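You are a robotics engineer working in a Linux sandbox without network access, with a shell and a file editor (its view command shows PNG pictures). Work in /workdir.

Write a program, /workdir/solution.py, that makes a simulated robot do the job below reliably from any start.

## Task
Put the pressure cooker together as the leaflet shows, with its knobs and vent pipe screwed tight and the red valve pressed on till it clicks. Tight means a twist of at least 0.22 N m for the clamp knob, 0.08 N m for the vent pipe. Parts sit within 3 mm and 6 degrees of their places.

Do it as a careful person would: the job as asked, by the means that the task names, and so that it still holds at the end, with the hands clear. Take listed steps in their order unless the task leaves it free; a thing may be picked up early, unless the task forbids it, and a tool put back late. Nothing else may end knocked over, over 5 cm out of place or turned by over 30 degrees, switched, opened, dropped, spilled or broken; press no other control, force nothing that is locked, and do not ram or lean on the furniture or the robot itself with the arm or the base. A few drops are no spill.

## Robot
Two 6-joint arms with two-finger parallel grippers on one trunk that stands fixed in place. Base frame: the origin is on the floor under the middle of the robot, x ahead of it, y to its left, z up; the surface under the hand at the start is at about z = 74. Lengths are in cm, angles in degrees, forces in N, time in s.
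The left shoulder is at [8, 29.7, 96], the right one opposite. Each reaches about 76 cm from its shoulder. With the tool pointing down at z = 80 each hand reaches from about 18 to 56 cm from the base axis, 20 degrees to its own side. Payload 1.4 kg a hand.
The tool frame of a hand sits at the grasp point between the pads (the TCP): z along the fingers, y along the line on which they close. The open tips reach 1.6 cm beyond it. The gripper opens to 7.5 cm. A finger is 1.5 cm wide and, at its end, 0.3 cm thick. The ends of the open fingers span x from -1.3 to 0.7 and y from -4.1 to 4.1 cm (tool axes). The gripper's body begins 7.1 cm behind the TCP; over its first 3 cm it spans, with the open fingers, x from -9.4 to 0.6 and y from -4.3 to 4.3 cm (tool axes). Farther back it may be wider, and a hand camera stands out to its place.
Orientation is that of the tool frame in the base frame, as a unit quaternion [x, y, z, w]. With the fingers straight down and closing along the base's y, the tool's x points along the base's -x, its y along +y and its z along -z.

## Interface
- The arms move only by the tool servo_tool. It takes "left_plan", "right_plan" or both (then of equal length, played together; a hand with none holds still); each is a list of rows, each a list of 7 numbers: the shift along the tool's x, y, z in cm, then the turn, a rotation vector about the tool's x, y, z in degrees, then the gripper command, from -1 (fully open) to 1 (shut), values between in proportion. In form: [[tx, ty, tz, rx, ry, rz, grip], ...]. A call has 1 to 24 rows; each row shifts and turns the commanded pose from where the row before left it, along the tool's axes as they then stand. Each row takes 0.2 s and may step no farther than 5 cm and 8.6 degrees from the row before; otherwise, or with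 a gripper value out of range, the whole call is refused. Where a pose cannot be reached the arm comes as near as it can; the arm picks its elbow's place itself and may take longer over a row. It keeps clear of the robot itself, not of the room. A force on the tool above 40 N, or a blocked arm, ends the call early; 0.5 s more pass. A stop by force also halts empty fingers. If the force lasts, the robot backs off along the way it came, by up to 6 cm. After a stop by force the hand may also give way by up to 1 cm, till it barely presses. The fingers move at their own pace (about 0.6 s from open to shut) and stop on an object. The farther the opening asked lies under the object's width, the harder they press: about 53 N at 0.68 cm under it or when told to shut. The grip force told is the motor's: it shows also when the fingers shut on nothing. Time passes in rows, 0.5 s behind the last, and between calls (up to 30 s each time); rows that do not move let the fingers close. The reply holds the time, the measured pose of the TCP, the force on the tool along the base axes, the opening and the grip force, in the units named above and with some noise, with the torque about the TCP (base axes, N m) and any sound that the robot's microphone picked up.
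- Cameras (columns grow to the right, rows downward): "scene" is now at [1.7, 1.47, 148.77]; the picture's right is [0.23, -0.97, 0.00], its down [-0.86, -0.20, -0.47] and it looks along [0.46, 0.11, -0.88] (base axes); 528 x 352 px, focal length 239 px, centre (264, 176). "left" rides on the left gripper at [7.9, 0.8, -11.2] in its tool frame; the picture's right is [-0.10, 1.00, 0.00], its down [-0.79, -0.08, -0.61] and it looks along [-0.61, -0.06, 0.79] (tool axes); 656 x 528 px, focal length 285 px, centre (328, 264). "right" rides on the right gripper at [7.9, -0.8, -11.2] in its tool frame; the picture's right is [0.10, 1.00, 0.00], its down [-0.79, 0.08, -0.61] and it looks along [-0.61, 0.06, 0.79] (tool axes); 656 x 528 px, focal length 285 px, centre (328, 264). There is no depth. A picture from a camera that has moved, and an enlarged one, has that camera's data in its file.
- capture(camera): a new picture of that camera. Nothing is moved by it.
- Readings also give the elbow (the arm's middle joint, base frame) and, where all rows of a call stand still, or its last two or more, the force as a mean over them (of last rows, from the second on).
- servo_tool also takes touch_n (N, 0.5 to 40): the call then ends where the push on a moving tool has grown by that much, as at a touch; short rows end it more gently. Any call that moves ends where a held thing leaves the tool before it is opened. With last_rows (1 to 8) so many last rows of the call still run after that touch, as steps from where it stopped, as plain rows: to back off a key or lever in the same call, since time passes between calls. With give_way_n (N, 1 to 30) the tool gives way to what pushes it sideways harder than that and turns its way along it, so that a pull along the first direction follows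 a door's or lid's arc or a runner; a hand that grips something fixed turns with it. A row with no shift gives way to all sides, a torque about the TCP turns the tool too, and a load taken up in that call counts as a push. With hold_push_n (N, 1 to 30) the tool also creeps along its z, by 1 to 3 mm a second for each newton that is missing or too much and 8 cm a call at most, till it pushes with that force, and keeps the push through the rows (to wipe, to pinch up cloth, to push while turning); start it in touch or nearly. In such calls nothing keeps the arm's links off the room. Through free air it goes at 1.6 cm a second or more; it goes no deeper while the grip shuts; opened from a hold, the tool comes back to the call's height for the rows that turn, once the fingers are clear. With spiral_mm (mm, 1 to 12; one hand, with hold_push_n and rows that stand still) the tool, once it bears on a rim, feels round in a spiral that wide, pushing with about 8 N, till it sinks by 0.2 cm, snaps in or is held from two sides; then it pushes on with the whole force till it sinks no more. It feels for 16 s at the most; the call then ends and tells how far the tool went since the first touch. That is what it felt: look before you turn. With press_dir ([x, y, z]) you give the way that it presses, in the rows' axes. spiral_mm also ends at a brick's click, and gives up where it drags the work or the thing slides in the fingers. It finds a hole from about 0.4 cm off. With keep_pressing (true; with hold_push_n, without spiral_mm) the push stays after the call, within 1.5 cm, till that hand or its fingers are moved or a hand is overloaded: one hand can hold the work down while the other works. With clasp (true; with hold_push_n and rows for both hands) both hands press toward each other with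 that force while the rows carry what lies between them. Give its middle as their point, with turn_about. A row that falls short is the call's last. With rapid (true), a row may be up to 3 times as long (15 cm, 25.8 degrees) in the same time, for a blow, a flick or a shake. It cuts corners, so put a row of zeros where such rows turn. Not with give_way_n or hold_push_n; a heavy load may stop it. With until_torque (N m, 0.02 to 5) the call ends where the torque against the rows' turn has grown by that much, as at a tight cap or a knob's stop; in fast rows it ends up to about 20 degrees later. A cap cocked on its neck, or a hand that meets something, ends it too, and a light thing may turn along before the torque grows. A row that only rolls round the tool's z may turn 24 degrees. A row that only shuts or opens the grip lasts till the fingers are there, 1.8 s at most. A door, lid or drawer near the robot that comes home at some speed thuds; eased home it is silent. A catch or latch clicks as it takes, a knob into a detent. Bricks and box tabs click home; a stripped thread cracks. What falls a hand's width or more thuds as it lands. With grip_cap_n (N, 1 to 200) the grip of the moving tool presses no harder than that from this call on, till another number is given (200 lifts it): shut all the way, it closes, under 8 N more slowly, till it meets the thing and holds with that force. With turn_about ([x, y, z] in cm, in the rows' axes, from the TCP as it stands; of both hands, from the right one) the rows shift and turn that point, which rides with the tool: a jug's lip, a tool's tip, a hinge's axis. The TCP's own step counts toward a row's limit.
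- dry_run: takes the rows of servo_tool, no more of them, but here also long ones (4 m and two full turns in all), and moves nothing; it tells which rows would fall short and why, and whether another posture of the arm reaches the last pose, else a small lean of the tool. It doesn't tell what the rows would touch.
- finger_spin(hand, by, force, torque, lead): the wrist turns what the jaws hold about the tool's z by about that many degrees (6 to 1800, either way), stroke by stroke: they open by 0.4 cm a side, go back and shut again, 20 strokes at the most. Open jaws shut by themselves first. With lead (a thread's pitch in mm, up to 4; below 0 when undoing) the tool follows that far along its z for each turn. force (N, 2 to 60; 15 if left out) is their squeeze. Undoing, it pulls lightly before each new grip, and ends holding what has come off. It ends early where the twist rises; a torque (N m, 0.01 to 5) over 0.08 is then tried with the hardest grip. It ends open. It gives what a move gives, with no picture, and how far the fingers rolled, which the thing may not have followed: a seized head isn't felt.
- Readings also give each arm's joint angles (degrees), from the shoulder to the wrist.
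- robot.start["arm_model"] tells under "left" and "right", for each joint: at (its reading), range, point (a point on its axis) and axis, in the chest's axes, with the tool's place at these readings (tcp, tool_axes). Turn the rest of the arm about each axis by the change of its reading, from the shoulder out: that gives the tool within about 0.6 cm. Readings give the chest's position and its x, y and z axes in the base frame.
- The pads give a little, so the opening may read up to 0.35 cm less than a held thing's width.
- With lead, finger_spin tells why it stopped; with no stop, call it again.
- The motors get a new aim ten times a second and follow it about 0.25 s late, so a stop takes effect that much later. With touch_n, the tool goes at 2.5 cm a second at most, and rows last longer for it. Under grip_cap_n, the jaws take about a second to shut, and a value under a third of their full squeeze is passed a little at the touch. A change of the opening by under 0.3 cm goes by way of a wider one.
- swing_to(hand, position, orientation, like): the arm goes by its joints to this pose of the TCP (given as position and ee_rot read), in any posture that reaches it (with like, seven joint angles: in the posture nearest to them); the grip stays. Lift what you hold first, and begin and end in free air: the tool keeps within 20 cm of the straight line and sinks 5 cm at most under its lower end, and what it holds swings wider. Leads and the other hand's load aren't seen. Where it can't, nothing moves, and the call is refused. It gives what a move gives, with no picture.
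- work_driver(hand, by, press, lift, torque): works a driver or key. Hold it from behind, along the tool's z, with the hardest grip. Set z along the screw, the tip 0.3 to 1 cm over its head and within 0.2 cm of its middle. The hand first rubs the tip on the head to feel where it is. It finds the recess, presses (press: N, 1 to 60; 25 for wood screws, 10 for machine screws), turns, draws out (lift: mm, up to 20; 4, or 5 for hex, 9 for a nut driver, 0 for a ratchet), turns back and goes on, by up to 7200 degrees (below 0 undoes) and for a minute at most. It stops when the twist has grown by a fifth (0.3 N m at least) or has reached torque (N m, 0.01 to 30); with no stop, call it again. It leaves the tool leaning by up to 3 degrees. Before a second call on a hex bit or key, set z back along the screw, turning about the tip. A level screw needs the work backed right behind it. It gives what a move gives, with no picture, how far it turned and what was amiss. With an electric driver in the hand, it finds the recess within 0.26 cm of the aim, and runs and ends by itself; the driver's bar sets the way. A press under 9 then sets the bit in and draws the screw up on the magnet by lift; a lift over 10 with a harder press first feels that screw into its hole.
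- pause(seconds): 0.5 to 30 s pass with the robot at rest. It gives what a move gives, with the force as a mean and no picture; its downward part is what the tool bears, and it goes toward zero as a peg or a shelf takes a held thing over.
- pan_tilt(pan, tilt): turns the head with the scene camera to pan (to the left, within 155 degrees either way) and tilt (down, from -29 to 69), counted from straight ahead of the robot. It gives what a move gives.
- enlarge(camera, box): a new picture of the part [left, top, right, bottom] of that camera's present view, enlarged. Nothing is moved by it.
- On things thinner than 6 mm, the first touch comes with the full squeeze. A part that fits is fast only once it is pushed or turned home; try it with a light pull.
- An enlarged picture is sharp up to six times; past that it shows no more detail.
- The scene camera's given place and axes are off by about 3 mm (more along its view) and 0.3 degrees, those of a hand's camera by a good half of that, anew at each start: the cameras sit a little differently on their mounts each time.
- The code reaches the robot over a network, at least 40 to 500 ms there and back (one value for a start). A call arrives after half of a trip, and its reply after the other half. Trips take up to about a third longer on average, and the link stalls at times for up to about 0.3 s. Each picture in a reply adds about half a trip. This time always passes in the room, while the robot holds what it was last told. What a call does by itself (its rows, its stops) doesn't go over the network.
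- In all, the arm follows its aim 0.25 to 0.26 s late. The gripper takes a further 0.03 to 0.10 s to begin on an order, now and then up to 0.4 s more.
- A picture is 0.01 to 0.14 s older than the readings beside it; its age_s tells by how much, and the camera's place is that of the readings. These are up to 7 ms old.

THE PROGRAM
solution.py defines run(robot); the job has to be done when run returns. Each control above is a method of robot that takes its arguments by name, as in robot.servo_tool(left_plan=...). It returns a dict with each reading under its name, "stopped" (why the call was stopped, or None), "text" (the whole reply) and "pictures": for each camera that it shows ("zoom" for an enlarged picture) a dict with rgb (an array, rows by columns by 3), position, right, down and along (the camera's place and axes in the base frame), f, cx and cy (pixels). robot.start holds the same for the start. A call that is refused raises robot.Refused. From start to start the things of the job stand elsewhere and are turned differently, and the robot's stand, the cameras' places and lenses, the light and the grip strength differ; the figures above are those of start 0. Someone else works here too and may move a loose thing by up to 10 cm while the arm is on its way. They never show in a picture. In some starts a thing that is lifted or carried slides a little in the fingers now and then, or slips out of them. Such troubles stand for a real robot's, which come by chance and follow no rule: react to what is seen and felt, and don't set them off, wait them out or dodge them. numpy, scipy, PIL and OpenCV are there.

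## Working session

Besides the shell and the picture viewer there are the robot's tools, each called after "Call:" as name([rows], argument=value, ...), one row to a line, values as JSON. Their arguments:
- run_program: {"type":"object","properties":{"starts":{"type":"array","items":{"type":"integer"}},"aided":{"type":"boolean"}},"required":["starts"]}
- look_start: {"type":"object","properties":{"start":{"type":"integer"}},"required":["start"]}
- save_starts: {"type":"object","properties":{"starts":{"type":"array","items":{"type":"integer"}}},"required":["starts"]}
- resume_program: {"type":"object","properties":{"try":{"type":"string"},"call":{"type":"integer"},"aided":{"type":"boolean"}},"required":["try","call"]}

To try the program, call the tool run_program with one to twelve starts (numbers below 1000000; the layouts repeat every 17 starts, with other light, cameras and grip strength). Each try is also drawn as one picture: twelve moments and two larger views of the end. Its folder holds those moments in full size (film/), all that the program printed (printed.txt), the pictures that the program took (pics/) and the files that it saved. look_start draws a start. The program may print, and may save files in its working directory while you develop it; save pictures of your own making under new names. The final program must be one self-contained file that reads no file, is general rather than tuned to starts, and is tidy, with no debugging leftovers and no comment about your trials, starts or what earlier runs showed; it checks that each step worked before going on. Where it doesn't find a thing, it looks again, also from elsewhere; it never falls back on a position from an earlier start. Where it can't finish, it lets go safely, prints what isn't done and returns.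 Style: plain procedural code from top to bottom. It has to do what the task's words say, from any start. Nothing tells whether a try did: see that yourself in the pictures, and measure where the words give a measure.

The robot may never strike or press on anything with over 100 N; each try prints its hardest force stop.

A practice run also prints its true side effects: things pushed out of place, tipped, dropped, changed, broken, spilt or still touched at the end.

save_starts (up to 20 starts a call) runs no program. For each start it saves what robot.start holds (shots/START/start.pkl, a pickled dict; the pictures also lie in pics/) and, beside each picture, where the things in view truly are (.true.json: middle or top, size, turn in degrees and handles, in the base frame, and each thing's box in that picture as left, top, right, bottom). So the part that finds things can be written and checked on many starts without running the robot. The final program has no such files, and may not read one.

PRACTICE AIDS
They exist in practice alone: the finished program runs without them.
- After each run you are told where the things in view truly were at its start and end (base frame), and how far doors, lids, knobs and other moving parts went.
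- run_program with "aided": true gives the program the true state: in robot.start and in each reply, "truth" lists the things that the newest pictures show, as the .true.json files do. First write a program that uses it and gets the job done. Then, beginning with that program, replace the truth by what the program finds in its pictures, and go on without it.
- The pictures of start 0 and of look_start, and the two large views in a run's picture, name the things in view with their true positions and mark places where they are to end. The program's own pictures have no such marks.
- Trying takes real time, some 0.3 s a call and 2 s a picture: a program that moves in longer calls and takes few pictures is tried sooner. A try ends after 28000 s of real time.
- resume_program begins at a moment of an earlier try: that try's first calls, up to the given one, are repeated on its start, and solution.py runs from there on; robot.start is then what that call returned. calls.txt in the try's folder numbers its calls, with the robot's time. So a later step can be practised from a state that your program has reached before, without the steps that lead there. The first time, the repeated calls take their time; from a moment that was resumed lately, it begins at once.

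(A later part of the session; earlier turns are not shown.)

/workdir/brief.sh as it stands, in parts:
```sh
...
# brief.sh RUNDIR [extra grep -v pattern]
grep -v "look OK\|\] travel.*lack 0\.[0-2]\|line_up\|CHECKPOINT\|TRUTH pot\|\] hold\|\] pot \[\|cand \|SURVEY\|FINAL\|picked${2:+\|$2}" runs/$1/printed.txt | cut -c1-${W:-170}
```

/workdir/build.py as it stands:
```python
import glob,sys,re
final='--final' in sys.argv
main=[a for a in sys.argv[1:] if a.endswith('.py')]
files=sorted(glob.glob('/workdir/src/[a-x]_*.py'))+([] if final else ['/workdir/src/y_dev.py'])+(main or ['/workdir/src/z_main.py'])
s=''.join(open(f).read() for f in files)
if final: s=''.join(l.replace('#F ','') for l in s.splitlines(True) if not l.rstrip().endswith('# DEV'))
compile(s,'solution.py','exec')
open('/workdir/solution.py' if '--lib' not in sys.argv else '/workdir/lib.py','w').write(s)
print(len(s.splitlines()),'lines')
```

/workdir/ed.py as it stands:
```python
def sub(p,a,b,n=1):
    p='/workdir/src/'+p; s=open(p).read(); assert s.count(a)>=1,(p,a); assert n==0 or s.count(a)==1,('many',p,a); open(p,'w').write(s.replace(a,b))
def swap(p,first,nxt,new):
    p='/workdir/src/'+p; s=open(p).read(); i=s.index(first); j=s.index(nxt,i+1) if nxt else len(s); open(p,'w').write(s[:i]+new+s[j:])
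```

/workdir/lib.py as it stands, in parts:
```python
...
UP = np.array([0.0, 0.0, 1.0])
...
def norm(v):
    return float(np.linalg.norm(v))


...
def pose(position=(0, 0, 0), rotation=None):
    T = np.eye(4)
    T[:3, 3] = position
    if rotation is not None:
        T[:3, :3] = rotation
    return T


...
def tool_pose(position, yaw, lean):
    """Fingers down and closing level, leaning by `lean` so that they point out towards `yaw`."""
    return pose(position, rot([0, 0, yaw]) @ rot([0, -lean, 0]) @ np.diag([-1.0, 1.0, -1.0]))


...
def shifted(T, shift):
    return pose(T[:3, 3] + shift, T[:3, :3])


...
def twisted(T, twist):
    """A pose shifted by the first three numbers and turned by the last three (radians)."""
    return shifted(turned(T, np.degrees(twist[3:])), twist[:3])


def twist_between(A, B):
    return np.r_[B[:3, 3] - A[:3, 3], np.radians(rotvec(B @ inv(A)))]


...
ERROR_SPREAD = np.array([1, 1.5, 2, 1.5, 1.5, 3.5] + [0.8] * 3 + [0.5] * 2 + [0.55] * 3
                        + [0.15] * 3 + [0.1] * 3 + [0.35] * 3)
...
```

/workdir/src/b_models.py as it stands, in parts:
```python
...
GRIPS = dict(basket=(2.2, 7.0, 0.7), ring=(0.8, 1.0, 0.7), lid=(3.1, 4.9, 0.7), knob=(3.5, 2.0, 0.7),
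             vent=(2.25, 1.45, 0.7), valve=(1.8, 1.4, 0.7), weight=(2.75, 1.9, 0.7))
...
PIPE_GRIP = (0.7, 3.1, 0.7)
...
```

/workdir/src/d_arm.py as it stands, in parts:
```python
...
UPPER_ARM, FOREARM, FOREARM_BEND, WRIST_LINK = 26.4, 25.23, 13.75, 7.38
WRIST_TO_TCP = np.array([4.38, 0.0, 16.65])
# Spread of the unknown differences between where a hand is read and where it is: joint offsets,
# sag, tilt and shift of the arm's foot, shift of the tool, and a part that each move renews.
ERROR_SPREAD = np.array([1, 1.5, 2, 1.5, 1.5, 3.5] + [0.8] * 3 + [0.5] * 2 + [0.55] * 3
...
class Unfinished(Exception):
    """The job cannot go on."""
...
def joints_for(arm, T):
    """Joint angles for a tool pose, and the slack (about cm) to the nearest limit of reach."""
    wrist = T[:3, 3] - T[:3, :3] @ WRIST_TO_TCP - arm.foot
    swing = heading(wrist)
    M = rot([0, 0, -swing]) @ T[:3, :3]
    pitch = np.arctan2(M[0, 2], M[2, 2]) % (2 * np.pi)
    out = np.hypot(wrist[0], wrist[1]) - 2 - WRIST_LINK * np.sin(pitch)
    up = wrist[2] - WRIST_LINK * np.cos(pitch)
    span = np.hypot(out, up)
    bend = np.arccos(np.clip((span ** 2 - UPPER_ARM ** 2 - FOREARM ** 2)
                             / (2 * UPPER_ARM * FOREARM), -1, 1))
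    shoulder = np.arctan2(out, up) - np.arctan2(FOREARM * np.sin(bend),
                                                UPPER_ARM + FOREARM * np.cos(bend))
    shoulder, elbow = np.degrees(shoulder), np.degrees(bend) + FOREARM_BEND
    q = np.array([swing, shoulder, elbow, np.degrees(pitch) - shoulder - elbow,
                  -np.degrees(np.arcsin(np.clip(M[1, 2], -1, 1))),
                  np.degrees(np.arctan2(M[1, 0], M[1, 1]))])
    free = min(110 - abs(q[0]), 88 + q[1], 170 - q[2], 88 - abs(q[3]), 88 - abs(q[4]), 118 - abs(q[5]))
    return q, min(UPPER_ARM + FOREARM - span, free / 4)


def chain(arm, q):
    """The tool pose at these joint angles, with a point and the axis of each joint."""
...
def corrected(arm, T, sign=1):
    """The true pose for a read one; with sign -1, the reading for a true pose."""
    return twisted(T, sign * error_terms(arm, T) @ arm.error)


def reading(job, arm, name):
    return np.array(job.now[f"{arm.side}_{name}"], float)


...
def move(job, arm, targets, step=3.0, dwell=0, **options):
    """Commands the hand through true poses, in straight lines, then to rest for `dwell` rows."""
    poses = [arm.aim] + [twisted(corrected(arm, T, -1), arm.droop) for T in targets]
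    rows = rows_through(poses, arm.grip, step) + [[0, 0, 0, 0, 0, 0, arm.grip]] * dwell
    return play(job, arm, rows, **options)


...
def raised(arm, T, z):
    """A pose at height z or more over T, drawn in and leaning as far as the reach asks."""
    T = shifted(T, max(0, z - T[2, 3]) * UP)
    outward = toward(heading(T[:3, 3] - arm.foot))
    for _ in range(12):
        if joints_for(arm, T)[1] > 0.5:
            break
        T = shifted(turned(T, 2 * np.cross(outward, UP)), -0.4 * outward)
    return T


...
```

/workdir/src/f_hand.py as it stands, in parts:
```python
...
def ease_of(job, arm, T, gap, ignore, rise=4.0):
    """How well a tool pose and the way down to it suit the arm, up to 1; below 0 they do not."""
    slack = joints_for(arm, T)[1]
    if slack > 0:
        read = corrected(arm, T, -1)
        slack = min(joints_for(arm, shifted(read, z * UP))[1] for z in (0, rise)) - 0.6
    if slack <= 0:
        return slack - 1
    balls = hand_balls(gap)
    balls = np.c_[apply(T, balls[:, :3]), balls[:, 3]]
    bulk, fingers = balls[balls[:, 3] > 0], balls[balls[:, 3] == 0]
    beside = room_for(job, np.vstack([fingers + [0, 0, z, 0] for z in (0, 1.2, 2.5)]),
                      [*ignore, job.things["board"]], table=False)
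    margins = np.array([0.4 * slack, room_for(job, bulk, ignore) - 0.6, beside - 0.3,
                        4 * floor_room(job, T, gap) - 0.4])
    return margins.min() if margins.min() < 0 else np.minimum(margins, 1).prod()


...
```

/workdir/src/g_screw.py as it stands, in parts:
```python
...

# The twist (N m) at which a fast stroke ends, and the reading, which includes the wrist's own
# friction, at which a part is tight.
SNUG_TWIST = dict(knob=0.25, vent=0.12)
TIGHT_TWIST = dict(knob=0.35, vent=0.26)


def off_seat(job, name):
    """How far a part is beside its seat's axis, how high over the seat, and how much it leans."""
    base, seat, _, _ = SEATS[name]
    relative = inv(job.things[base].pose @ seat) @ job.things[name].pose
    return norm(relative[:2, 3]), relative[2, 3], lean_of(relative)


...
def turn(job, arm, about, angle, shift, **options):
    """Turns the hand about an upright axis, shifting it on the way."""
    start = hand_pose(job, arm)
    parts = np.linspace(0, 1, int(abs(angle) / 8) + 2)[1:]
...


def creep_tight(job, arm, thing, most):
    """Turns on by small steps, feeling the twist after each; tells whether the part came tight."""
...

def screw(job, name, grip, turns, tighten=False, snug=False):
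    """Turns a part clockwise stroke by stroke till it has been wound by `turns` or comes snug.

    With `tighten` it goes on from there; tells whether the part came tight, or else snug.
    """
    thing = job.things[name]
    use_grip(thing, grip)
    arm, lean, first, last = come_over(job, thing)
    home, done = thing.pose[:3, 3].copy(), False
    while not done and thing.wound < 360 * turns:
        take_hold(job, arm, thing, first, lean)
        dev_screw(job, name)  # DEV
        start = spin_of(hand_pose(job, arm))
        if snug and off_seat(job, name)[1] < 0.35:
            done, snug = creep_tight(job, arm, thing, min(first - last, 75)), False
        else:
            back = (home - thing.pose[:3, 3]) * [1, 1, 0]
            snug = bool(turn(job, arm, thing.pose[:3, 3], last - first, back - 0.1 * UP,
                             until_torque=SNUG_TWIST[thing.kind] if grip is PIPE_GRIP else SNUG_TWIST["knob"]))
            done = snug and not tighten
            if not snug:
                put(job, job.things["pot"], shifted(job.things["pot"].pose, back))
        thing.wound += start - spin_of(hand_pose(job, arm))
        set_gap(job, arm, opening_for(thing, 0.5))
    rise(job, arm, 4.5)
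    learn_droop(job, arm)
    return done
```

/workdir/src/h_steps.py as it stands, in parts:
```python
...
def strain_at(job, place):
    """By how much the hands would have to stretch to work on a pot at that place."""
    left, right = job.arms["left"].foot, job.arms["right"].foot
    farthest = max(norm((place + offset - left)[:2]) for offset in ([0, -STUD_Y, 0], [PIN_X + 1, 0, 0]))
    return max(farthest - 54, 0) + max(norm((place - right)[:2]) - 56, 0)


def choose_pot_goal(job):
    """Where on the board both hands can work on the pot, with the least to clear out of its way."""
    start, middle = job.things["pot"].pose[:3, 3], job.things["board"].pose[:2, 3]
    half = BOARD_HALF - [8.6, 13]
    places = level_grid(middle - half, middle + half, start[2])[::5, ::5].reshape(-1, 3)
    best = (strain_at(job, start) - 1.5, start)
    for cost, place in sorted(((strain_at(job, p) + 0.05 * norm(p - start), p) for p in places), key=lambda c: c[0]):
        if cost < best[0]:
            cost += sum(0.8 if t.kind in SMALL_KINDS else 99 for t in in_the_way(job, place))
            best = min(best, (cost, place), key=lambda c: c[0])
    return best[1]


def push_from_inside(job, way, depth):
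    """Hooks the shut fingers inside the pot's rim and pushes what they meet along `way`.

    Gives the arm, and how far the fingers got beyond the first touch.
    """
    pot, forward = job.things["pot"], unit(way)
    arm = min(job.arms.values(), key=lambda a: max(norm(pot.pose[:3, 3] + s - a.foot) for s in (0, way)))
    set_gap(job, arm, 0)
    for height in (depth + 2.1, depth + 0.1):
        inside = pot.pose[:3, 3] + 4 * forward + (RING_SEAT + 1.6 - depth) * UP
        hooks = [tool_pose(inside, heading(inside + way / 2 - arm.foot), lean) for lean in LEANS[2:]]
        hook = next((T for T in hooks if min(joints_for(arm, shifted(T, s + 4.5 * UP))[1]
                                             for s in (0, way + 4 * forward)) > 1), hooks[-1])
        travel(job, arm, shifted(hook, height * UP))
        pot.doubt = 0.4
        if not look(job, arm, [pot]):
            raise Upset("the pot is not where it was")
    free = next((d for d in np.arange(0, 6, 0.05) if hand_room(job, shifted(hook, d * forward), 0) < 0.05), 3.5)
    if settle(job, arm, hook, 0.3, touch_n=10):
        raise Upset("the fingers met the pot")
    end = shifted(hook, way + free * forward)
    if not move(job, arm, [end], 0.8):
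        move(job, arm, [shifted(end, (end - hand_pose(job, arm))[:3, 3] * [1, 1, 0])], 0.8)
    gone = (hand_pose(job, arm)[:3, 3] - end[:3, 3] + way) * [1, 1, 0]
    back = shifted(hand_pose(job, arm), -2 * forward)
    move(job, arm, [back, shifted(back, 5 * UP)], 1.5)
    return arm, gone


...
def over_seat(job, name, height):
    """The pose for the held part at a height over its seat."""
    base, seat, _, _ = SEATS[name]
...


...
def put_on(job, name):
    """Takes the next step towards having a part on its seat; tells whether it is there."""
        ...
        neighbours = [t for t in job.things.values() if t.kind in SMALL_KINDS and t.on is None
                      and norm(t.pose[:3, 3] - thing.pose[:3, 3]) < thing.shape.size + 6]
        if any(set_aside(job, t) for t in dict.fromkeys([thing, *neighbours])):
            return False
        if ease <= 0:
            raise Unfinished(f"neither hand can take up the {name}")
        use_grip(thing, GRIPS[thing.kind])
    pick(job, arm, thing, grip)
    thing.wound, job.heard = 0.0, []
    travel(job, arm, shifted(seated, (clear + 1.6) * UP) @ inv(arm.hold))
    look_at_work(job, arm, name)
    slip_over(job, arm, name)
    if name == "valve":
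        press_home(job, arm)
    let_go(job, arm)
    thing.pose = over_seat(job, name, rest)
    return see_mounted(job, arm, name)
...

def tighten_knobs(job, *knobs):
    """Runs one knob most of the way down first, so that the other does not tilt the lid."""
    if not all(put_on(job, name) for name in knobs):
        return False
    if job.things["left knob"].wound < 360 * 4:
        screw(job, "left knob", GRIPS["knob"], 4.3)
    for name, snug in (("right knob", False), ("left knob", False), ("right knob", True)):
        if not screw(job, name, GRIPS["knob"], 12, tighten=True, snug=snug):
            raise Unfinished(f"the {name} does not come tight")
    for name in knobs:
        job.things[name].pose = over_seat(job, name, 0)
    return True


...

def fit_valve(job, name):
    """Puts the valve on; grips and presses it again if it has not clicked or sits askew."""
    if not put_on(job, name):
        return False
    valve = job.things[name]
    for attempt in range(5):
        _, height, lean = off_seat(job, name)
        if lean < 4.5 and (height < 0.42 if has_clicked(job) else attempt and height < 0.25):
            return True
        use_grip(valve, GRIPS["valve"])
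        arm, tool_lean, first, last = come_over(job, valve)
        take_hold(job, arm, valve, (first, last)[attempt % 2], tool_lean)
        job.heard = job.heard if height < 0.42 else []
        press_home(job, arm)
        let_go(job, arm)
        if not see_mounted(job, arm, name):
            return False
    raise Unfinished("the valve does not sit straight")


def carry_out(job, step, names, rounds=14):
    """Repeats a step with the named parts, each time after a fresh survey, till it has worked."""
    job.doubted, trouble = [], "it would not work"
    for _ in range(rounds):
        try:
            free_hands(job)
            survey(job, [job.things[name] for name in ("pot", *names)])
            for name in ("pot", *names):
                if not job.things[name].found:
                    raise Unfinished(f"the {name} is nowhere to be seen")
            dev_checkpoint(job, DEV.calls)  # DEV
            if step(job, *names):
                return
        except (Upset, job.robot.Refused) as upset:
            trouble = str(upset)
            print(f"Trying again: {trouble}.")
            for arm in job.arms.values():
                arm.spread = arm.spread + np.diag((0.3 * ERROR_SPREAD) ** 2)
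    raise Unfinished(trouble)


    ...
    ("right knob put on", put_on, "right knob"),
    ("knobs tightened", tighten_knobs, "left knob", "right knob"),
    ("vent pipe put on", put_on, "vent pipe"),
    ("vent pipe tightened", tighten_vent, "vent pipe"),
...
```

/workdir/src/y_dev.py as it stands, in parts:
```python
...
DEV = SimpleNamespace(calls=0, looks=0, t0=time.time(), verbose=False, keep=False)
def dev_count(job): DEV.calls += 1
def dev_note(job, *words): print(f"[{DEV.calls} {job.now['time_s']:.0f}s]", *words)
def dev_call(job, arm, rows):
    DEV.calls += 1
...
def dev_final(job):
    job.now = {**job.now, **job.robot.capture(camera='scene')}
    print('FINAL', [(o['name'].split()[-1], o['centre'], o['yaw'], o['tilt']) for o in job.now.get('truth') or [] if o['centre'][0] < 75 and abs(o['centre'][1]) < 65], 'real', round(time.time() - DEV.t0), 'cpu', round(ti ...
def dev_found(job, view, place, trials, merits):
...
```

```bash
cd /workdir && cat > /tmp/e1.py <<'EOF'
from ed import *
d='src/d_arm.py'
sub(d,'''WRIST_TO_TCP = np.array([4.38, 0.0, 16.65])
''','''WRIST_TO_TCP = np.array([4.38, 0.0, 16.65])
LONGEST_SPAN = UPPER_ARM + FOREARM - 0.8   # a nearly straight elbow makes the arm unsteady
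''')
sub(d,'''    """Joint angles for a tool pose, and the slack (about cm) to the nearest limit of reach."""''',
'''    """Joint angles that come nearest to a tool pose, and the slack (about cm) to the limits of reach."""''')
sub(d,'''np.clip((span ** 2 - UPPER_ARM ** 2 - FOREARM ** 2)''','''np.clip((min(span, LONGEST_SPAN) ** 2 - UPPER_ARM ** 2 - FOREARM ** 2)''')
sub(d,'''min(UPPER_ARM + FOREARM - span, free / 4)''','''min(LONGEST_SPAN - span, free / 4)''')
sub(d,'''def reading(job, arm, name):''','''def command_for(arm, T):
    """The pose to command for the hand to come to a true pose, or as near to it as it can reach."""
    wanted = twisted(corrected(arm, T, -1), arm.droop)
    return chain(arm, joints_for(arm, wanted)[0])[0]


def slack_at(arm, T):
    return joints_for(arm, corrected(arm, T, -1))[1]


def reading(job, arm, name):''')
sub(d,'''    poses = [arm.aim] + [twisted(corrected(arm, T, -1), arm.droop) for T in targets]
''','''    poses = [arm.aim] + [command_for(arm, T) for T in targets]
''')
sub(d,'''        if joints_for(arm, T)[1] > 0.5:
            break''','''        if slack_at(arm, T) > 0.25:
            break''')
f='src/f_hand.py'
sub(f,'''    if slack > 0:
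        read = corrected(arm, T, -1)
        slack = min(joints_for(arm, shifted(read, z * UP))[1] for z in (0, rise)) - 0.6
''','''    if slack > 0:
        read = corrected(arm, T, -1)
        slack = min(joints_for(arm, shifted(read, z * UP))[1] for z in (0, rise)) - 0.3
''')
g='src/g_screw.py'
sub(g,'''def screw(job, name, grip, turns, tighten=False, snug=False):''','''def screw(job, name, grip, turns, tighten=False):''')
sub(g,'''        if snug and off_seat(job, name)[1] < 0.35:
            done, snug = creep_tight(job, arm, thing, min(first - last, 75)), False
''','''        if tighten and thing.snug and off_seat(job, name)[1] < 0.35:
            done = thing.snug = creep_tight(job, arm, thing, min(first - last, 75))
''')
sub(g,'''            snug = bool(turn(job, arm, thing.pose[:3, 3], last - first, back - 0.1 * UP,
                             until_torque=SNUG_TWIST[thing.kind] if grip is PIPE_GRIP else SNUG_TWIST["knob"]))
            done = snug and not tighten
            if not snug:
''','''            thing.snug = bool(turn(job, arm, thing.pose[:3, 3], last - first, back - 0.1 * UP,
                                   until_torque=PIPE_TWIST if grip is PIPE_GRIP else SNUG_TWIST))
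            done = thing.snug and not tighten
            if not thing.snug:
''')
sub(g,'''# The twist (N m) at which a fast stroke ends, and the reading, which includes the wrist's own
# friction, at which a part is tight.
SNUG_TWIST = dict(knob=0.25, vent=0.12)
''','''# The twist (N m) at which a fast stroke ends, the same for the weak grip on the thin pipe, and
# the reading, which includes the wrist's own friction, at which a part is tight.
SNUG_TWIST, PIPE_TWIST = 0.25, 0.12
''')
h='src/h_steps.py'
swap(h,'def tighten_knobs','def fit_valve','''def run_knob_down(job, name):
    """Turns a knob most of the way down, so that tightening the other one does not tilt the lid."""
    if not put_on(job, name):
        return False
    screw(job, name, GRIPS["knob"], 4.3)
    return True


def tighten(job, name):
    """Screws a knob or the vent pipe tight."""
    thing = job.things[name]
    if not put_on(job, name):
        return False
    if not screw(job, name, GRIPS[thing.kind], MOST_TURNS[thing.kind], tighten=True):
        raise Unfinished(f"the {name} does not come tight")
    thing.pose = over_seat(job, name, 0)
    return True


def tighten_vent(job, name):
    """Runs the vent down by its thin pipe, where the fingers have room, and tightens it by its body."""
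    if not put_on(job, name):
        return False
    if job.things[name].wound < 360 * 3:
        screw(job, name, PIPE_GRIP, 4.2)
    job.things[name].snug = True
    return tighten(job, name)


''')
sub(g,'''TIGHT_TWIST = dict(knob=0.35, vent=0.26)
''','''TIGHT_TWIST = dict(knob=0.35, vent=0.26)
MOST_TURNS = dict(knob=12, vent=7)
''')
sub(h,'''    ("knobs tightened", tighten_knobs, "left knob", "right knob"),
''','''    ("left knob run down", run_knob_down, "left knob"),
    ("right knob tightened", tighten, "right knob"),
    ("left knob tightened", tighten, "left knob"),
    ("right knob tried again", tighten, "right knob"),
''')
sub(h,'''    thing.wound, job.heard = 0.0, []''','''    thing.wound, thing.snug, job.heard = 0.0, False, []''')
sub(h,'''for s in (0, way + 4 * forward)) > 1), hooks[-1])''','''for s in (0, way + 4 * forward)) > 0.5), hooks[-1])''')
y='src/y_dev.py'
sub(y,'''def dev_note(job, *words): print(f"[{DEV.calls} {job.now['time_s']:.0f}s]", *words)''','''def dev_note(job, *words):
    with open('log.txt', 'a') as f: print(f"[{DEV.calls} {job.now['time_s']:.0f}s]", *words, file=f)''')
sub(y,'''    print('FINAL',''','''    dev_note(job, 'FINAL',''')
sub(h,'''            print(f"Trying again: {trouble}.")
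''','''            print(f"Trying again: {trouble}.")
            dev_note(job, "Trying again:", trouble)  # DEV
''')
EOF
python3 /tmp/e1.py 2>&1 || PYTHONPATH=. python3 /tmp/e1.py; sed -i 's#runs/$1/printed.txt#runs/$1/log.txt#' brief.sh; cat src/b_models.py; grep -l -i "crack" runs/030*/printed.txt; grep -h -o "heard: [a-z ,]*" runs/030*/printed.txt | sort | uniq -c
```

```text
Traceback (most recent call last):
  File "/tmp/e1.py", line 3, in <module>
    sub(d,'''WRIST_TO_TCP = np.array([4.38, 0.0, 16.65])
    ~~~^^^^^^^^^^^^^^^^^^^^^^^^^^^^^^^^^^^^^^^^^^^^^^^^^
  File "/workdir/ed.py", line 2, in sub
    p='/workdir/src/'+p; s=open(p).read(); assert s.count(a)>=1,(p,a); assert n==0 or s.count(a)==1,('many',p,a); open(p,'w').write(s.replace(a,b))
                           ~~~~^^^
FileNotFoundError: [Errno 2] No such file or directory: '/workdir/src/src/d_arm.py'


# ---------------------------------------------------------------- models of the things

TABLE_Z, BOARD_Z, SLAT_Z = 74.0, 75.2, 76.0
BOARD_HALF = np.array([17.0, 44.0])
TABLE_MARGIN = 4.0                      # the table's front edge lies this far before the board's
STUD_Y, STUD_TOP, HANDLE_Z = 10.38, 12.54, 6.2   # in the pot's frame: origin under its middle, studs on y
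BASKET_SEAT, RING_SEAT, LID_SEAT = 0.5, 9.48, 9.68
PIN_X, PIN_TOP, DOME_Z, LUG_TOP = 4.41, 3.4, 2.35, 1.06   # in the lid's frame: brass stud on +x
RING_RADIUS = 8.2
SIDES = (-1, 1)

# For each part: what it is mounted on, its seat in that thing's frame, the height over the seat at
# which it clears what it goes over, and the height at which it comes to rest when it is let go.
SEATS = {
    "basket": ("pot", pose(BASKET_SEAT * UP), 9.4, 0),
    "ring": ("pot", pose(RING_SEAT * UP), 0.5, 0),
    "lid": ("pot", pose(LID_SEAT * UP), 2.35, 0),
    "left knob": ("pot", pose([0, STUD_Y, LID_SEAT + LUG_TOP]), 1.8, 0.7),
    "right knob": ("pot", pose([0, -STUD_Y, LID_SEAT + LUG_TOP]), 1.8, 0.7),
    "vent pipe": ("lid", pose([PIN_X, 0, DOME_Z + 0.05]), 1.1, 0.33),
    "valve": ("lid", pose([-PIN_X, 0, DOME_Z]), 1.0, 0),
    "weight": ("vent pipe", pose(2.3 * UP), 1.62, 0),
}


def make_shape(profiles=(), circles=(), walls=(), lines=(), blocks=(), plates=()):
    """A solid of turned profiles (x, y, [(r, z)...]) and boxes (middle, half size, rounding).

    Circles (x, y, r, z), the contours of walls (x, y, r, low, high) and of blocks, and lines are
    the edges looked for in pictures.  Plates only hide and stand in the way.
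    """
    cones = [(x, y, r0, z0, r1, z1 + 0.004 * (z1 == z0)) for x, y, profile in profiles
             for (r0, z0), (r1, z1) in zip(profile, profile[1:])]
    blocks, plates = ([(np.array(m, float), np.array(h, float), r) for m, h, r in boxes]
                      for boxes in (blocks, plates))
    skin = [middle + half * np.array(corner) - half
            for middle, half, _ in blocks + plates for corner in np.ndindex(3, 3, 3)]
    skin += [(x + r * np.cos(a), y + r * np.sin(a), z) for x, y, profile in profiles
             for r, z in profile for a in np.linspace(0, 2 * np.pi, 7 + int(3 * r))[1:]]
    return SimpleNamespace(cones=np.array(cones, float).reshape(-1, 6), circles=list(circles),
                           walls=list(walls), lines=list(lines), blocks=blocks, plates=plates,
                           skin=np.array(skin), size=np.linalg.norm(skin, axis=1).max(),
                           middle=(np.min(skin, 0) + np.max(skin, 0))[2] / 2 * UP)


def round_shape(profile, circles, walls=()):
    return make_shape([(0, 0, profile)], [(0, 0, *c) for c in circles], [(0, 0, *w) for w in walls])


SHAPES = {
    "board": make_shape(blocks=[((0, 0, -0.6), (*BOARD_HALF, 0.6), 0.2)]),
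    "pot": make_shape(
        profiles=[(0, 0, [(0, 0), (7.96, 0), (7.96, 8.93), (9.07, 8.93), (9.07, 9.84), (8.9, 9.84),
                          (8.7, 9.46), (7.68, 9.46), (7.68, 0.3), (0, 0.3)])]
        + [(0, s * STUD_Y, [(0.38, 9.4), (0.38, 12.45), (0.31, STUD_TOP), (0, STUD_TOP)]) for s in SIDES],
        circles=[(0, 0, 9.07, 9.84), (0, 0, 7.68, 9.47), (0, 0, 9.07, 8.93)]
        + [(0, s * STUD_Y, 0.31, STUD_TOP) for s in SIDES],
        walls=[(0, 0, 9.07, 8.93, 9.84), (0, 0, 7.96, 1, 8.9)]
        + [(0, s * STUD_Y, 0.38, 9.5, 12.45) for s in SIDES],
        blocks=[((0, s * 10.39, 8.82), (1.58, 1.58, 0.57), 0.27) for s in SIDES]
        + [((0, s * 10.32, HANDLE_Z), (2.35, 2.42, 0.61), 0.41) for s in SIDES]),
    "lid": make_shape(
        profiles=[(0, 0, [(0, 0), (7.4, 0), (7.4, 0.55), (8.84, 0.55), (8.84, 1.1), (7.9, 1.1),
                          (6.8, 1.9), (5, 2.32), (0.88, 2.37), (0.88, 3.5), (1.59, 3.98),
                          (1.59, 5.2), (1.3, 5.5), (0, 5.5)])]
        + [(s * PIN_X, 0, [(0.28, 2.3), (0.28, 3.2), (0.2, 3.3), (0, 3.3)]) for s in SIDES],
        circles=[(0, 0, 8.84, 1.1), (0, 0, 8.84, 0.55), (0, 0, 7.9, 1.12), (0, 0, 1.59, 3.98),
                 (0, 0, 1.3, 5.5), (0, 0, 0.88, 2.39), (PIN_X, 0, 0.2, 3.47), (-PIN_X, 0, 0.32, 3.31)]
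        + [(0, s * STUD_Y, 0.53, LUG_TOP) for s in SIDES],
        walls=[(0, 0, 1.59, 3.98, 5.2), (0, 0, 0.88, 2.4, 3.5),
               (PIN_X, 0, 0.29, 2.4, 3.3), (-PIN_X, 0, 0.38, 2.4, 3.15)],
        lines=[((-1.56, 11.94 * s, z), (1.56, 11.94 * s, z)) for s in SIDES for z in (0.55, LUG_TOP)]
        + [((1.56 * t, 9 * s, z), (1.56 * t, 11.94 * s, z))
           for s in SIDES for t in SIDES for z in (0.55, LUG_TOP)],
        plates=[((0, s * 10.27, 0.8), (1.56, 1.67, 0.25), 0) for s in SIDES]),
    "basket": round_shape(
        [(0, 0), (7.2, 0), (7.2, 4.8), (7, 4.8), (7, 0.3), (0.35, 0.3), (0.35, 6), (1.1, 6),
         (1.1, 7.6), (0.9, 7.8), (0, 7.8)],
        [(7.2, 4.8), (7, 4.8), (1.1, 6), (0.9, 7.8)], [(1.1, 6, 7.6)]),
    "ring": round_shape(
        [(8.6, 0), (8.6, 0.8), (7.72, 0.8), (7.72, 0), (8.6, 0)],
        [(8.6, 0.8), (7.72, 0.8), (8.6, 0), (7.72, 0)]),
    "knob": round_shape(
        [(0, 0), (0.97, 0), (0.97, 0.77), (1.74, 0.77), (1.74, 2.55), (0, 2.55)],
        [(0.45, 0), (0.97, 0), (1.74, 0.77), (1.74, 2.55), (0.43, 2.55)],
        [(0.97, 0, 0.77), (1.74, 0.77, 2.55)]),
    "vent": round_shape(
        [(0, 0), (1.13, 0), (1.13, 1.57), (0.34, 1.57), (0.34, 3.82), (0.27, 3.92), (0, 3.92)],
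        [(0.4, 0), (1.13, 0), (1.13, 1.57), (0.34, 1.58), (0.27, 3.92)],
        [(1.13, 0, 1.57), (0.34, 1.57, 3.82)]),
    "valve": round_shape(
        [(0, 0), (0.88, 0), (0.88, 1.63), (0.71, 1.87), (0, 1.87)],
        [(0.45, 0), (0.88, 0), (0.88, 0.97), (0.88, 1.63), (0.71, 1.87)], [(0.88, 0, 1.63)]),
    "weight": round_shape(
        [(0, 0), (1.39, 0), (1.39, 2.55), (1.13, 2.87), (0, 2.87)],
        [(0.45, 0), (1.39, 0), (1.39, 1.65), (1.39, 2.55), (1.13, 2.87)], [(1.39, 0, 2.55)]),
}

# Colours, as weights of the logarithms of red, green and blue and the least sum of these.
TINTS = dict(board=((-1, 1, 0), 0.12), ring=((1, -1, 0), 0.42), valve=((1, -1, 0), 0.42),
             vent=((0.5, 0.5, -1), 0.35))

# Where a thing is gripped: the width between the fingers, the height over its foot, and how far
# out along the fingers that point lies.  Small parts are turned over with a grip at their middle.
GRIPS = dict(basket=(2.2, 7.0, 0.7), ring=(0.8, 1.0, 0.7), lid=(3.1, 4.9, 0.7), knob=(3.5, 2.0, 0.7),
             vent=(2.25, 1.45, 0.7), valve=(1.8, 1.4, 0.7), weight=(2.75, 1.9, 0.7))
MIDDLE_GRIPS = dict(knob=(3.5, 1.66, 0.9), vent=(2.25, 0.95, 1.1), valve=(1.8, 0.95, 1.1), weight=(2.75, 1.45, 0.9))
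PIPE_GRIP = (0.7, 3.1, 0.7)
SMALL_KINDS = tuple(MIDDLE_GRIPS)

# The hand, in the tool frame: the middle of the pads, cuts through a finger (z, x from, x to,
# thickness), and the outer and inner outline of an open finger as the hand's camera sees it.
FULL_GAP = 7.5
PAD = np.array([-0.15, 0.0, 0.7])
FINGER_CUTS = np.array([(-5.7, -5.5, 0.7, 2.5), (-2, -2.8, 0.7, 0.9), (0, -1.3, 0.65, 0.5), (1.6, -0.4, 0.4, 0.35)])
FINGER_OUTLINES = (np.array([(0.4, 4.15, 1.5), (0.62, 4.19, 0), (0.7, 4.61, -2), (0.7, 5.52, -4)]),
                   np.array([(-0.51, 3.75, 1.5), (-1.85, 3.75, 0), (-4.51, 3.75, -4.2)]))
SHAPES["fingers"] = make_shape(
    lines=[(a * [1, s, 1], b * [1, s, 1]) for line in FINGER_OUTLINES for a, b in zip(line, line[1:]) for s in SIDES],
    plates=[((-4.4, 0, -9), (5, 4.3, 2), 0)])


class Thing:
    """A thing in the room: `doubt` is how far it may be from `pose`, `on` what it is mounted on,
    `wound` by how many degrees it has been screwed down."""

    def __init__(self, kind, where, doubt=0.08):
        self.kind, self.shape, self.pose, self.doubt = kind, SHAPES[kind], where, doubt
        self.width, self.grip_height, self.grip_depth = GRIPS.get(kind, (0, 0, 0))
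        self.on, self.found, self.lifted, self.wound = None, False, False, 0.0
        self.score, self.seen = 0.0, 0


def finger_points(gap, side):
    """Points all over a finger, in the tool frame."""
    points = []
    for z in np.r_[-5.7, -4.5, -3.5, np.linspace(-2.6, 1.6, 8)]:
        first, last, thickness = (np.interp(z, FINGER_CUTS[:, 0], column) for column in FINGER_CUTS.T[1:])
        points += [(x, gap / 2, z) for x in (first, last)]
        points += [(x, gap / 2 + thickness, z) for x in np.linspace(first, last, 4)]
    return np.array(points) * [1, side, 1]


@lru_cache(maxsize=64)
def hand_balls(gap):
    """The hand with its camera as rows of (x, y, z, radius) in the tool frame."""
    balls = [(8.6, 0, -12.2, 3.2), (4, 0, -12.5, 1.2), (-4.4, 0, -12, 4), (-4.4, 0, -17, 4)]
    balls += [(x, y, -8, 1.8) for x in (-1, -4.4, -7.8) for y in np.linspace(-1, 1, 4) * (gap / 2 + 1)]
    return np.array(balls + [(*p, 0) for side in SIDES for p in finger_points(gap, side)], float)


def distance_to(thing, points):
    """Distances from points in the room to a thing's surface."""
    local = apply(inv(thing.pose), points)
    nearest = np.full(len(local), 99.0)
    if len(thing.shape.cones):
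        x, y, r0, z0, r1, z1 = thing.shape.cones.T
        r, z = np.hypot(local[:, :1] - x, local[:, 1:2] - y) - r0, local[:, 2:] - z0
        t = np.clip((r * (r1 - r0) + z * (z1 - z0)) / ((r1 - r0) ** 2 + (z1 - z0) ** 2), 0, 1)
        nearest = np.hypot(r - t * (r1 - r0), z - t * (z1 - z0)).min(1)
    for middle, half, _ in thing.shape.blocks + thing.shape.plates:
        beyond = np.abs(local - middle) - half
        nearest = np.minimum(nearest, np.linalg.norm(np.maximum(beyond, 0), axis=1)
                             + np.minimum(beyond.max(1), 0))
    return nearest
     12 heard: snap
      2 heard: thudTraceback (most recent call last):
  File "/tmp/e1.py", line 3, in <module>
    sub(d,'''WRIST_TO_TCP = np.array([4.38, 0.0, 16.65])
    ~~~^^^^^^^^^^^^^^^^^^^^^^^^^^^^^^^^^^^^^^^^^^^^^^^^^
    ''','''WRIST_TO_TCP = np.array([4.38, 0.0, 16.65])
    ^^^^^^^^^^^^^^^^^^^^^^^^^^^^^^^^^^^^^^^^^^^^^^^^^^
    LONGEST_SPAN = UPPER_ARM + FOREARM - 0.8   # a nearly straight elbow makes the arm unsteady
    ^^^^^^^^^^^^^^^^^^^^^^^^^^^^^^^^^^^^^^^^^^^^^^^^^^^^^^^^^^^^^^^^^^^^^^^^^^^^^^^^^^^^^^^^^^^
    ''')
    ^^^^
  File "/workdir/ed.py", line 2, in sub
    p='/workdir/src/'+p; s=open(p).read(); assert s.count(a)>=1,(p,a); assert n==0 or s.count(a)==1,('many',p,a); open(p,'w').write(s.replace(a,b))
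                           ~~~~^^^
FileNotFoundError: [Errno 2] No such file or directory: '/workdir/src/src/d_arm.py'
```

```bash
cd /workdir && sed -i "s#'src/#'#" /tmp/e1.py && PYTHONPATH=. python3 /tmp/e1.py && python3 - <<'EOF'
from ed import *
sub('b_models.py','''    `wound` by how many degrees it has been screwed down."""''','''    `wound` by how many degrees it has been screwed down, `snug` whether it has met its seat so."""''')
sub('b_models.py','''        self.on, self.found, self.lifted, self.wound = None, False, False, 0.0
''','''        self.on, self.found, self.lifted, self.wound, self.snug = None, False, False, 0.0, False
''')
sub('h_steps.py','''    return max(farthest - 54, 0) + max(norm((place - right)[:2]) - 56, 0)''','''    return max(farthest - 53.5, 0) + max(norm((place - right)[:2]) - 55.5, 0)''')
sub('h_steps.py','BOARD_HALF - [8.6, 13]','BOARD_HALF - [8.2, 13]')
EOF
python3 build.py --lib && python3 - <<'EOF'
import lib; from lib import *
arm=SimpleNamespace(foot=np.array([6,30,96.]),error=np.zeros(len(ERROR_SPREAD)),droop=np.zeros(6))
rs=np.random.RandomState(0); worst=0
for i in range(3000):
    T=tool_pose([rs.uniform(15,60),rs.uniform(-10,60),rs.uniform(76,104)],rs.uniform(-180,180),rs.uniform(0,50))
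    q,s=joints_for(arm,T); d=norm(twist_between(T,command_for(arm,T)))
    if s>0: worst=max(worst,d)
print(worst)
EOF
(timeout 500 python3 exp/t_plan.py 7 14 16 > /tmp/p1.txt 2>&1 & timeout 500 python3 exp/t_plan.py 3 12 1 > /tmp/p2.txt 2>&1; wait); cut -c1-150 /tmp/p1.txt | grep -v "plan " ; cut -c1-150 /tmp/p2.txt | grep -v "plan "; grep -h -B6 -A3 thud runs/030*/printed.txt | cut -c1-200
```

```text
2154 lines
4.780696646844896e-14
LAYOUT 7
   set_aside knob left 1.0 from tilt 0 to [47.1 26.5 75.2] tilt 0 yaw 7 tool [ -1.96 -14.91 -14.91] [ -0.98 -14.98  -7.46]
   set_aside vent left 0.98 from tilt 0 to [49.1 32.5 75.2] tilt 0 yaw 23 tool [ -1.96  -9.87 -22.44] [  0. -10.   0.]
   drawn [62.1 -5.5 75.2] -> [51.3  3.5 75.2]
   come_over knob left 10.0 71.25 -108.75
   come_over knob right 30.0 97.5 -45.0
   come_over knob left 10.0 71.25 -108.75
   come_over knob right 30.0 97.5 -45.0
   come_over vent left 45.0 22.5 -82.5
   come_over vent left 30.0 -7.5 -30.0
The cooker is assembled.
   calls 430 cpu 32 robot s 798
LAYOUT 14
   set_aside knob left 1.0 from tilt 0 to [48.1 30.6 75.2] tilt 0 yaw 15 tool [ -1.96 -14.91 -14.91] [  0. -15.   0.]
   set_aside valve left 0.98 from tilt 0 to [51.1 38.6 75.2] tilt 0 yaw 30 tool [ -1.96  -9.87 -22.44] [ 0.65 -9.99  7.48]
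   drawn [62.1  1.6 75.2] -> [51.3  4.6 75.2]
   come_over knob left 10.0 71.25 -108.75
   come_over knob right 25.0 90.0 -30.0
   come_over knob left 10.0 71.25 -108.75
   come_over knob right 30.0 97.5 -37.5
   come_over vent left 45.0 30.0 -82.5
   come_over vent left 30.0 0.0 -30.0
The cooker is assembled.
   calls 438 cpu 33 robot s 798
LAYOUT 16
   drawn [62.1  1.6 75.2] -> [51.3  4.6 75.2]
   come_over knob left 10.0 71.25 -108.75
   come_over knob right 25.0 90.0 -30.0
   come_over knob left 10.0 71.25 -108.75
   come_over knob right 30.0 97.5 -37.5
   come_over vent left 45.0 30.0 -82.5
   come_over vent left 30.0 0.0 -30.0
The cooker is assembled.
   calls 410 cpu 25 robot s 758
LAYOUT 3
   set_aside valve left 0.98 from tilt 0 to [45.6 38.1 75.2] tilt 0 yaw 45 tool [ -2.62  -9.77 -29.92] [ 1.31 -9.94 14.96]
   drawn [58.6  5.1 75.2] -> [47.8  7.1 75.2]
   come_over knob left 0.0 71.25 -108.75
   come_over knob right 20.0 105.0 -37.5
   come_over knob left 0.0 71.25 -108.75
   come_over knob right 25.0 112.5 -45.0
   come_over vent left 35.0 37.5 -90.0
   come_over vent left 20.0 15.0 -45.0
The cooker is assembled.
   calls 402 cpu 32 robot s 754
LAYOUT 12
   set_aside valve left 0.96 from tilt 0 to [42.1 46.4 75.2] tilt 0 yaw 0 tool [ 1.96 -9.87 22.44] [ 1.96 -9.87 22.44]
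   drawn [56.1  8.4 75.2] -> [45.3  9.4 75.2]
   come_over knob left 0.0 75.0 -105.0
   come_over knob right 15.0 112.5 -37.5
   come_over knob left 0.0 75.0 -105.0
   come_over knob right 15.0 120.0 -45.0
   set_aside vent left 0.83 from tilt 90 to [40.98 37.52 75.21] tilt 10 yaw 135 tool [ -1.25 -39.99  -3.44] [-46.68  19.34 128.25]
   come_over vent left 20.0 52.5 -97.5
   come_over vent left 15.0 45.0 -52.5
   set_aside weight left 0.55 from tilt 90 to [40.49 32.32 75.34] tilt 25 yaw -172 tool [  6.02  19.39 -34.15] [  2.95 -44.93   7.11]
The cooker is assembled.
   calls 421 cpu 44 robot s 788
LAYOUT 1
   set_aside vent left 0.98 from tilt 0 to [41.  25.4 75.2] tilt 0 yaw 37 tool [ -3.93  -9.48 -44.88] [-0.65 -9.99 -7.48]
   set_aside weight left 1.0 from tilt 0 to [50.  24.4 75.2] tilt 0 yaw 22 tool [ -3.93 -14.65 -29.83] [ -0.98 -14.98  -7.46]
   drawn [ 55.  -12.6  75.2] -> [44.2  3.4 75.2]
   come_over knob left 0.0 67.5 -112.5
   come_over knob right 5.0 123.75 -56.25
   come_over knob left 0.0 67.5 -112.5
   come_over knob right 0.0 120.0 -60.0
   !! out of reach right [44.07 -7.05 91.64] -0.11 [30.98 57.1  34.47 88.43  0.    0.98]
   come_over vent left 30.0 37.5 -97.5
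   come_over vent left 20.0 22.5 -45.0
The cooker is assembled.
   calls 404 cpu 37 robot s 777
[724 1155s] look OK 2 hand [-0.05 -0.    0.  ] [ 0.01  0.02 -0.14] board:0.89/51 valve:0.87/58 pot
[724 1155s]   TRUTH valve [33.2, -4.1, 76.1] yaw 106.0 tilt 0 | mine [33.23 -3.8  76.19] -150.1 0.5
[726 1157s] picked valve gap 1.68
[728 1157s] look OK 2 hand [-0.03 -0.01 -0.05] [-0.02  0.14 -0.04] board:0.87/66 knob:0.88/11 valve:0.85/170(0.30) pot
[728 1157s] hold [-0.41 -0.05  2.28] lean 5.8
[728 1157s] travel [44.19 10.84 92.06] via 94 lack 0.0
[729 1160s] call 11 [38.78  2.06 94.13] F [-1.5  1.8 -1.1] T [0.01 0.02 0.06] gap 0.0 stopped in row 9 (left hand): the held thing left the tool; the commanded p ['heard: thud']
Trying again: the left arm was stopped on its way: stopped in row 9 (left hand): the held thing left the tool; the commanded pose is now the measured one.
[731 1162s] travel [ 12.01  55.   101.02] via 0 lack 0.0
[736 1167s] cand [34.11 -4.66] valve 22 0.84/56 tilt 1 margin 9
--
[596 1191s] look OK 2 hand [-0.01  0.03  0.05] [0.   0.07 0.05] board:0.78/68 vent:0.87/65 pot
[596 1191s]   TRUTH vent [48.9, 46.6, 77.2] yaw 129.0 tilt 0 | mine [48.4  46.91 77.24] -90.0 1.8
[598 1194s] picked vent gap 2.2
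[600 1194s] look OK 2 hand [-0.01  0.03 -0.04] [-0.02  0.14  0.22] board:0.81/109 vent:0.81/207 pot
[600 1194s] hold [-0.53 -0.21  1.89] lean 33.5
[600 1194s] travel [52.78  5.76 91.98] via 94 lack 0.0
[601 1200s] call 17 [56.41 20.24 94.27] F [ 2.1 -0.2  0.5] T [-0.03 -0.04 -0.02] gap 0.0 stopped in row 14 (left hand): the held thing left the tool; the commanded  ['heard: thud']
Trying again: the left arm was stopped on its way: stopped in row 14 (left hand): the held thing left the tool; the commanded pose is now the measured one.
[603 1203s] travel [ 12.  55. 101.] via 0 lack 0.0
[608 1208s] cand [ 48.62 -44.5 ] vent -13 0.24/61 tilt 97 margin -13
```

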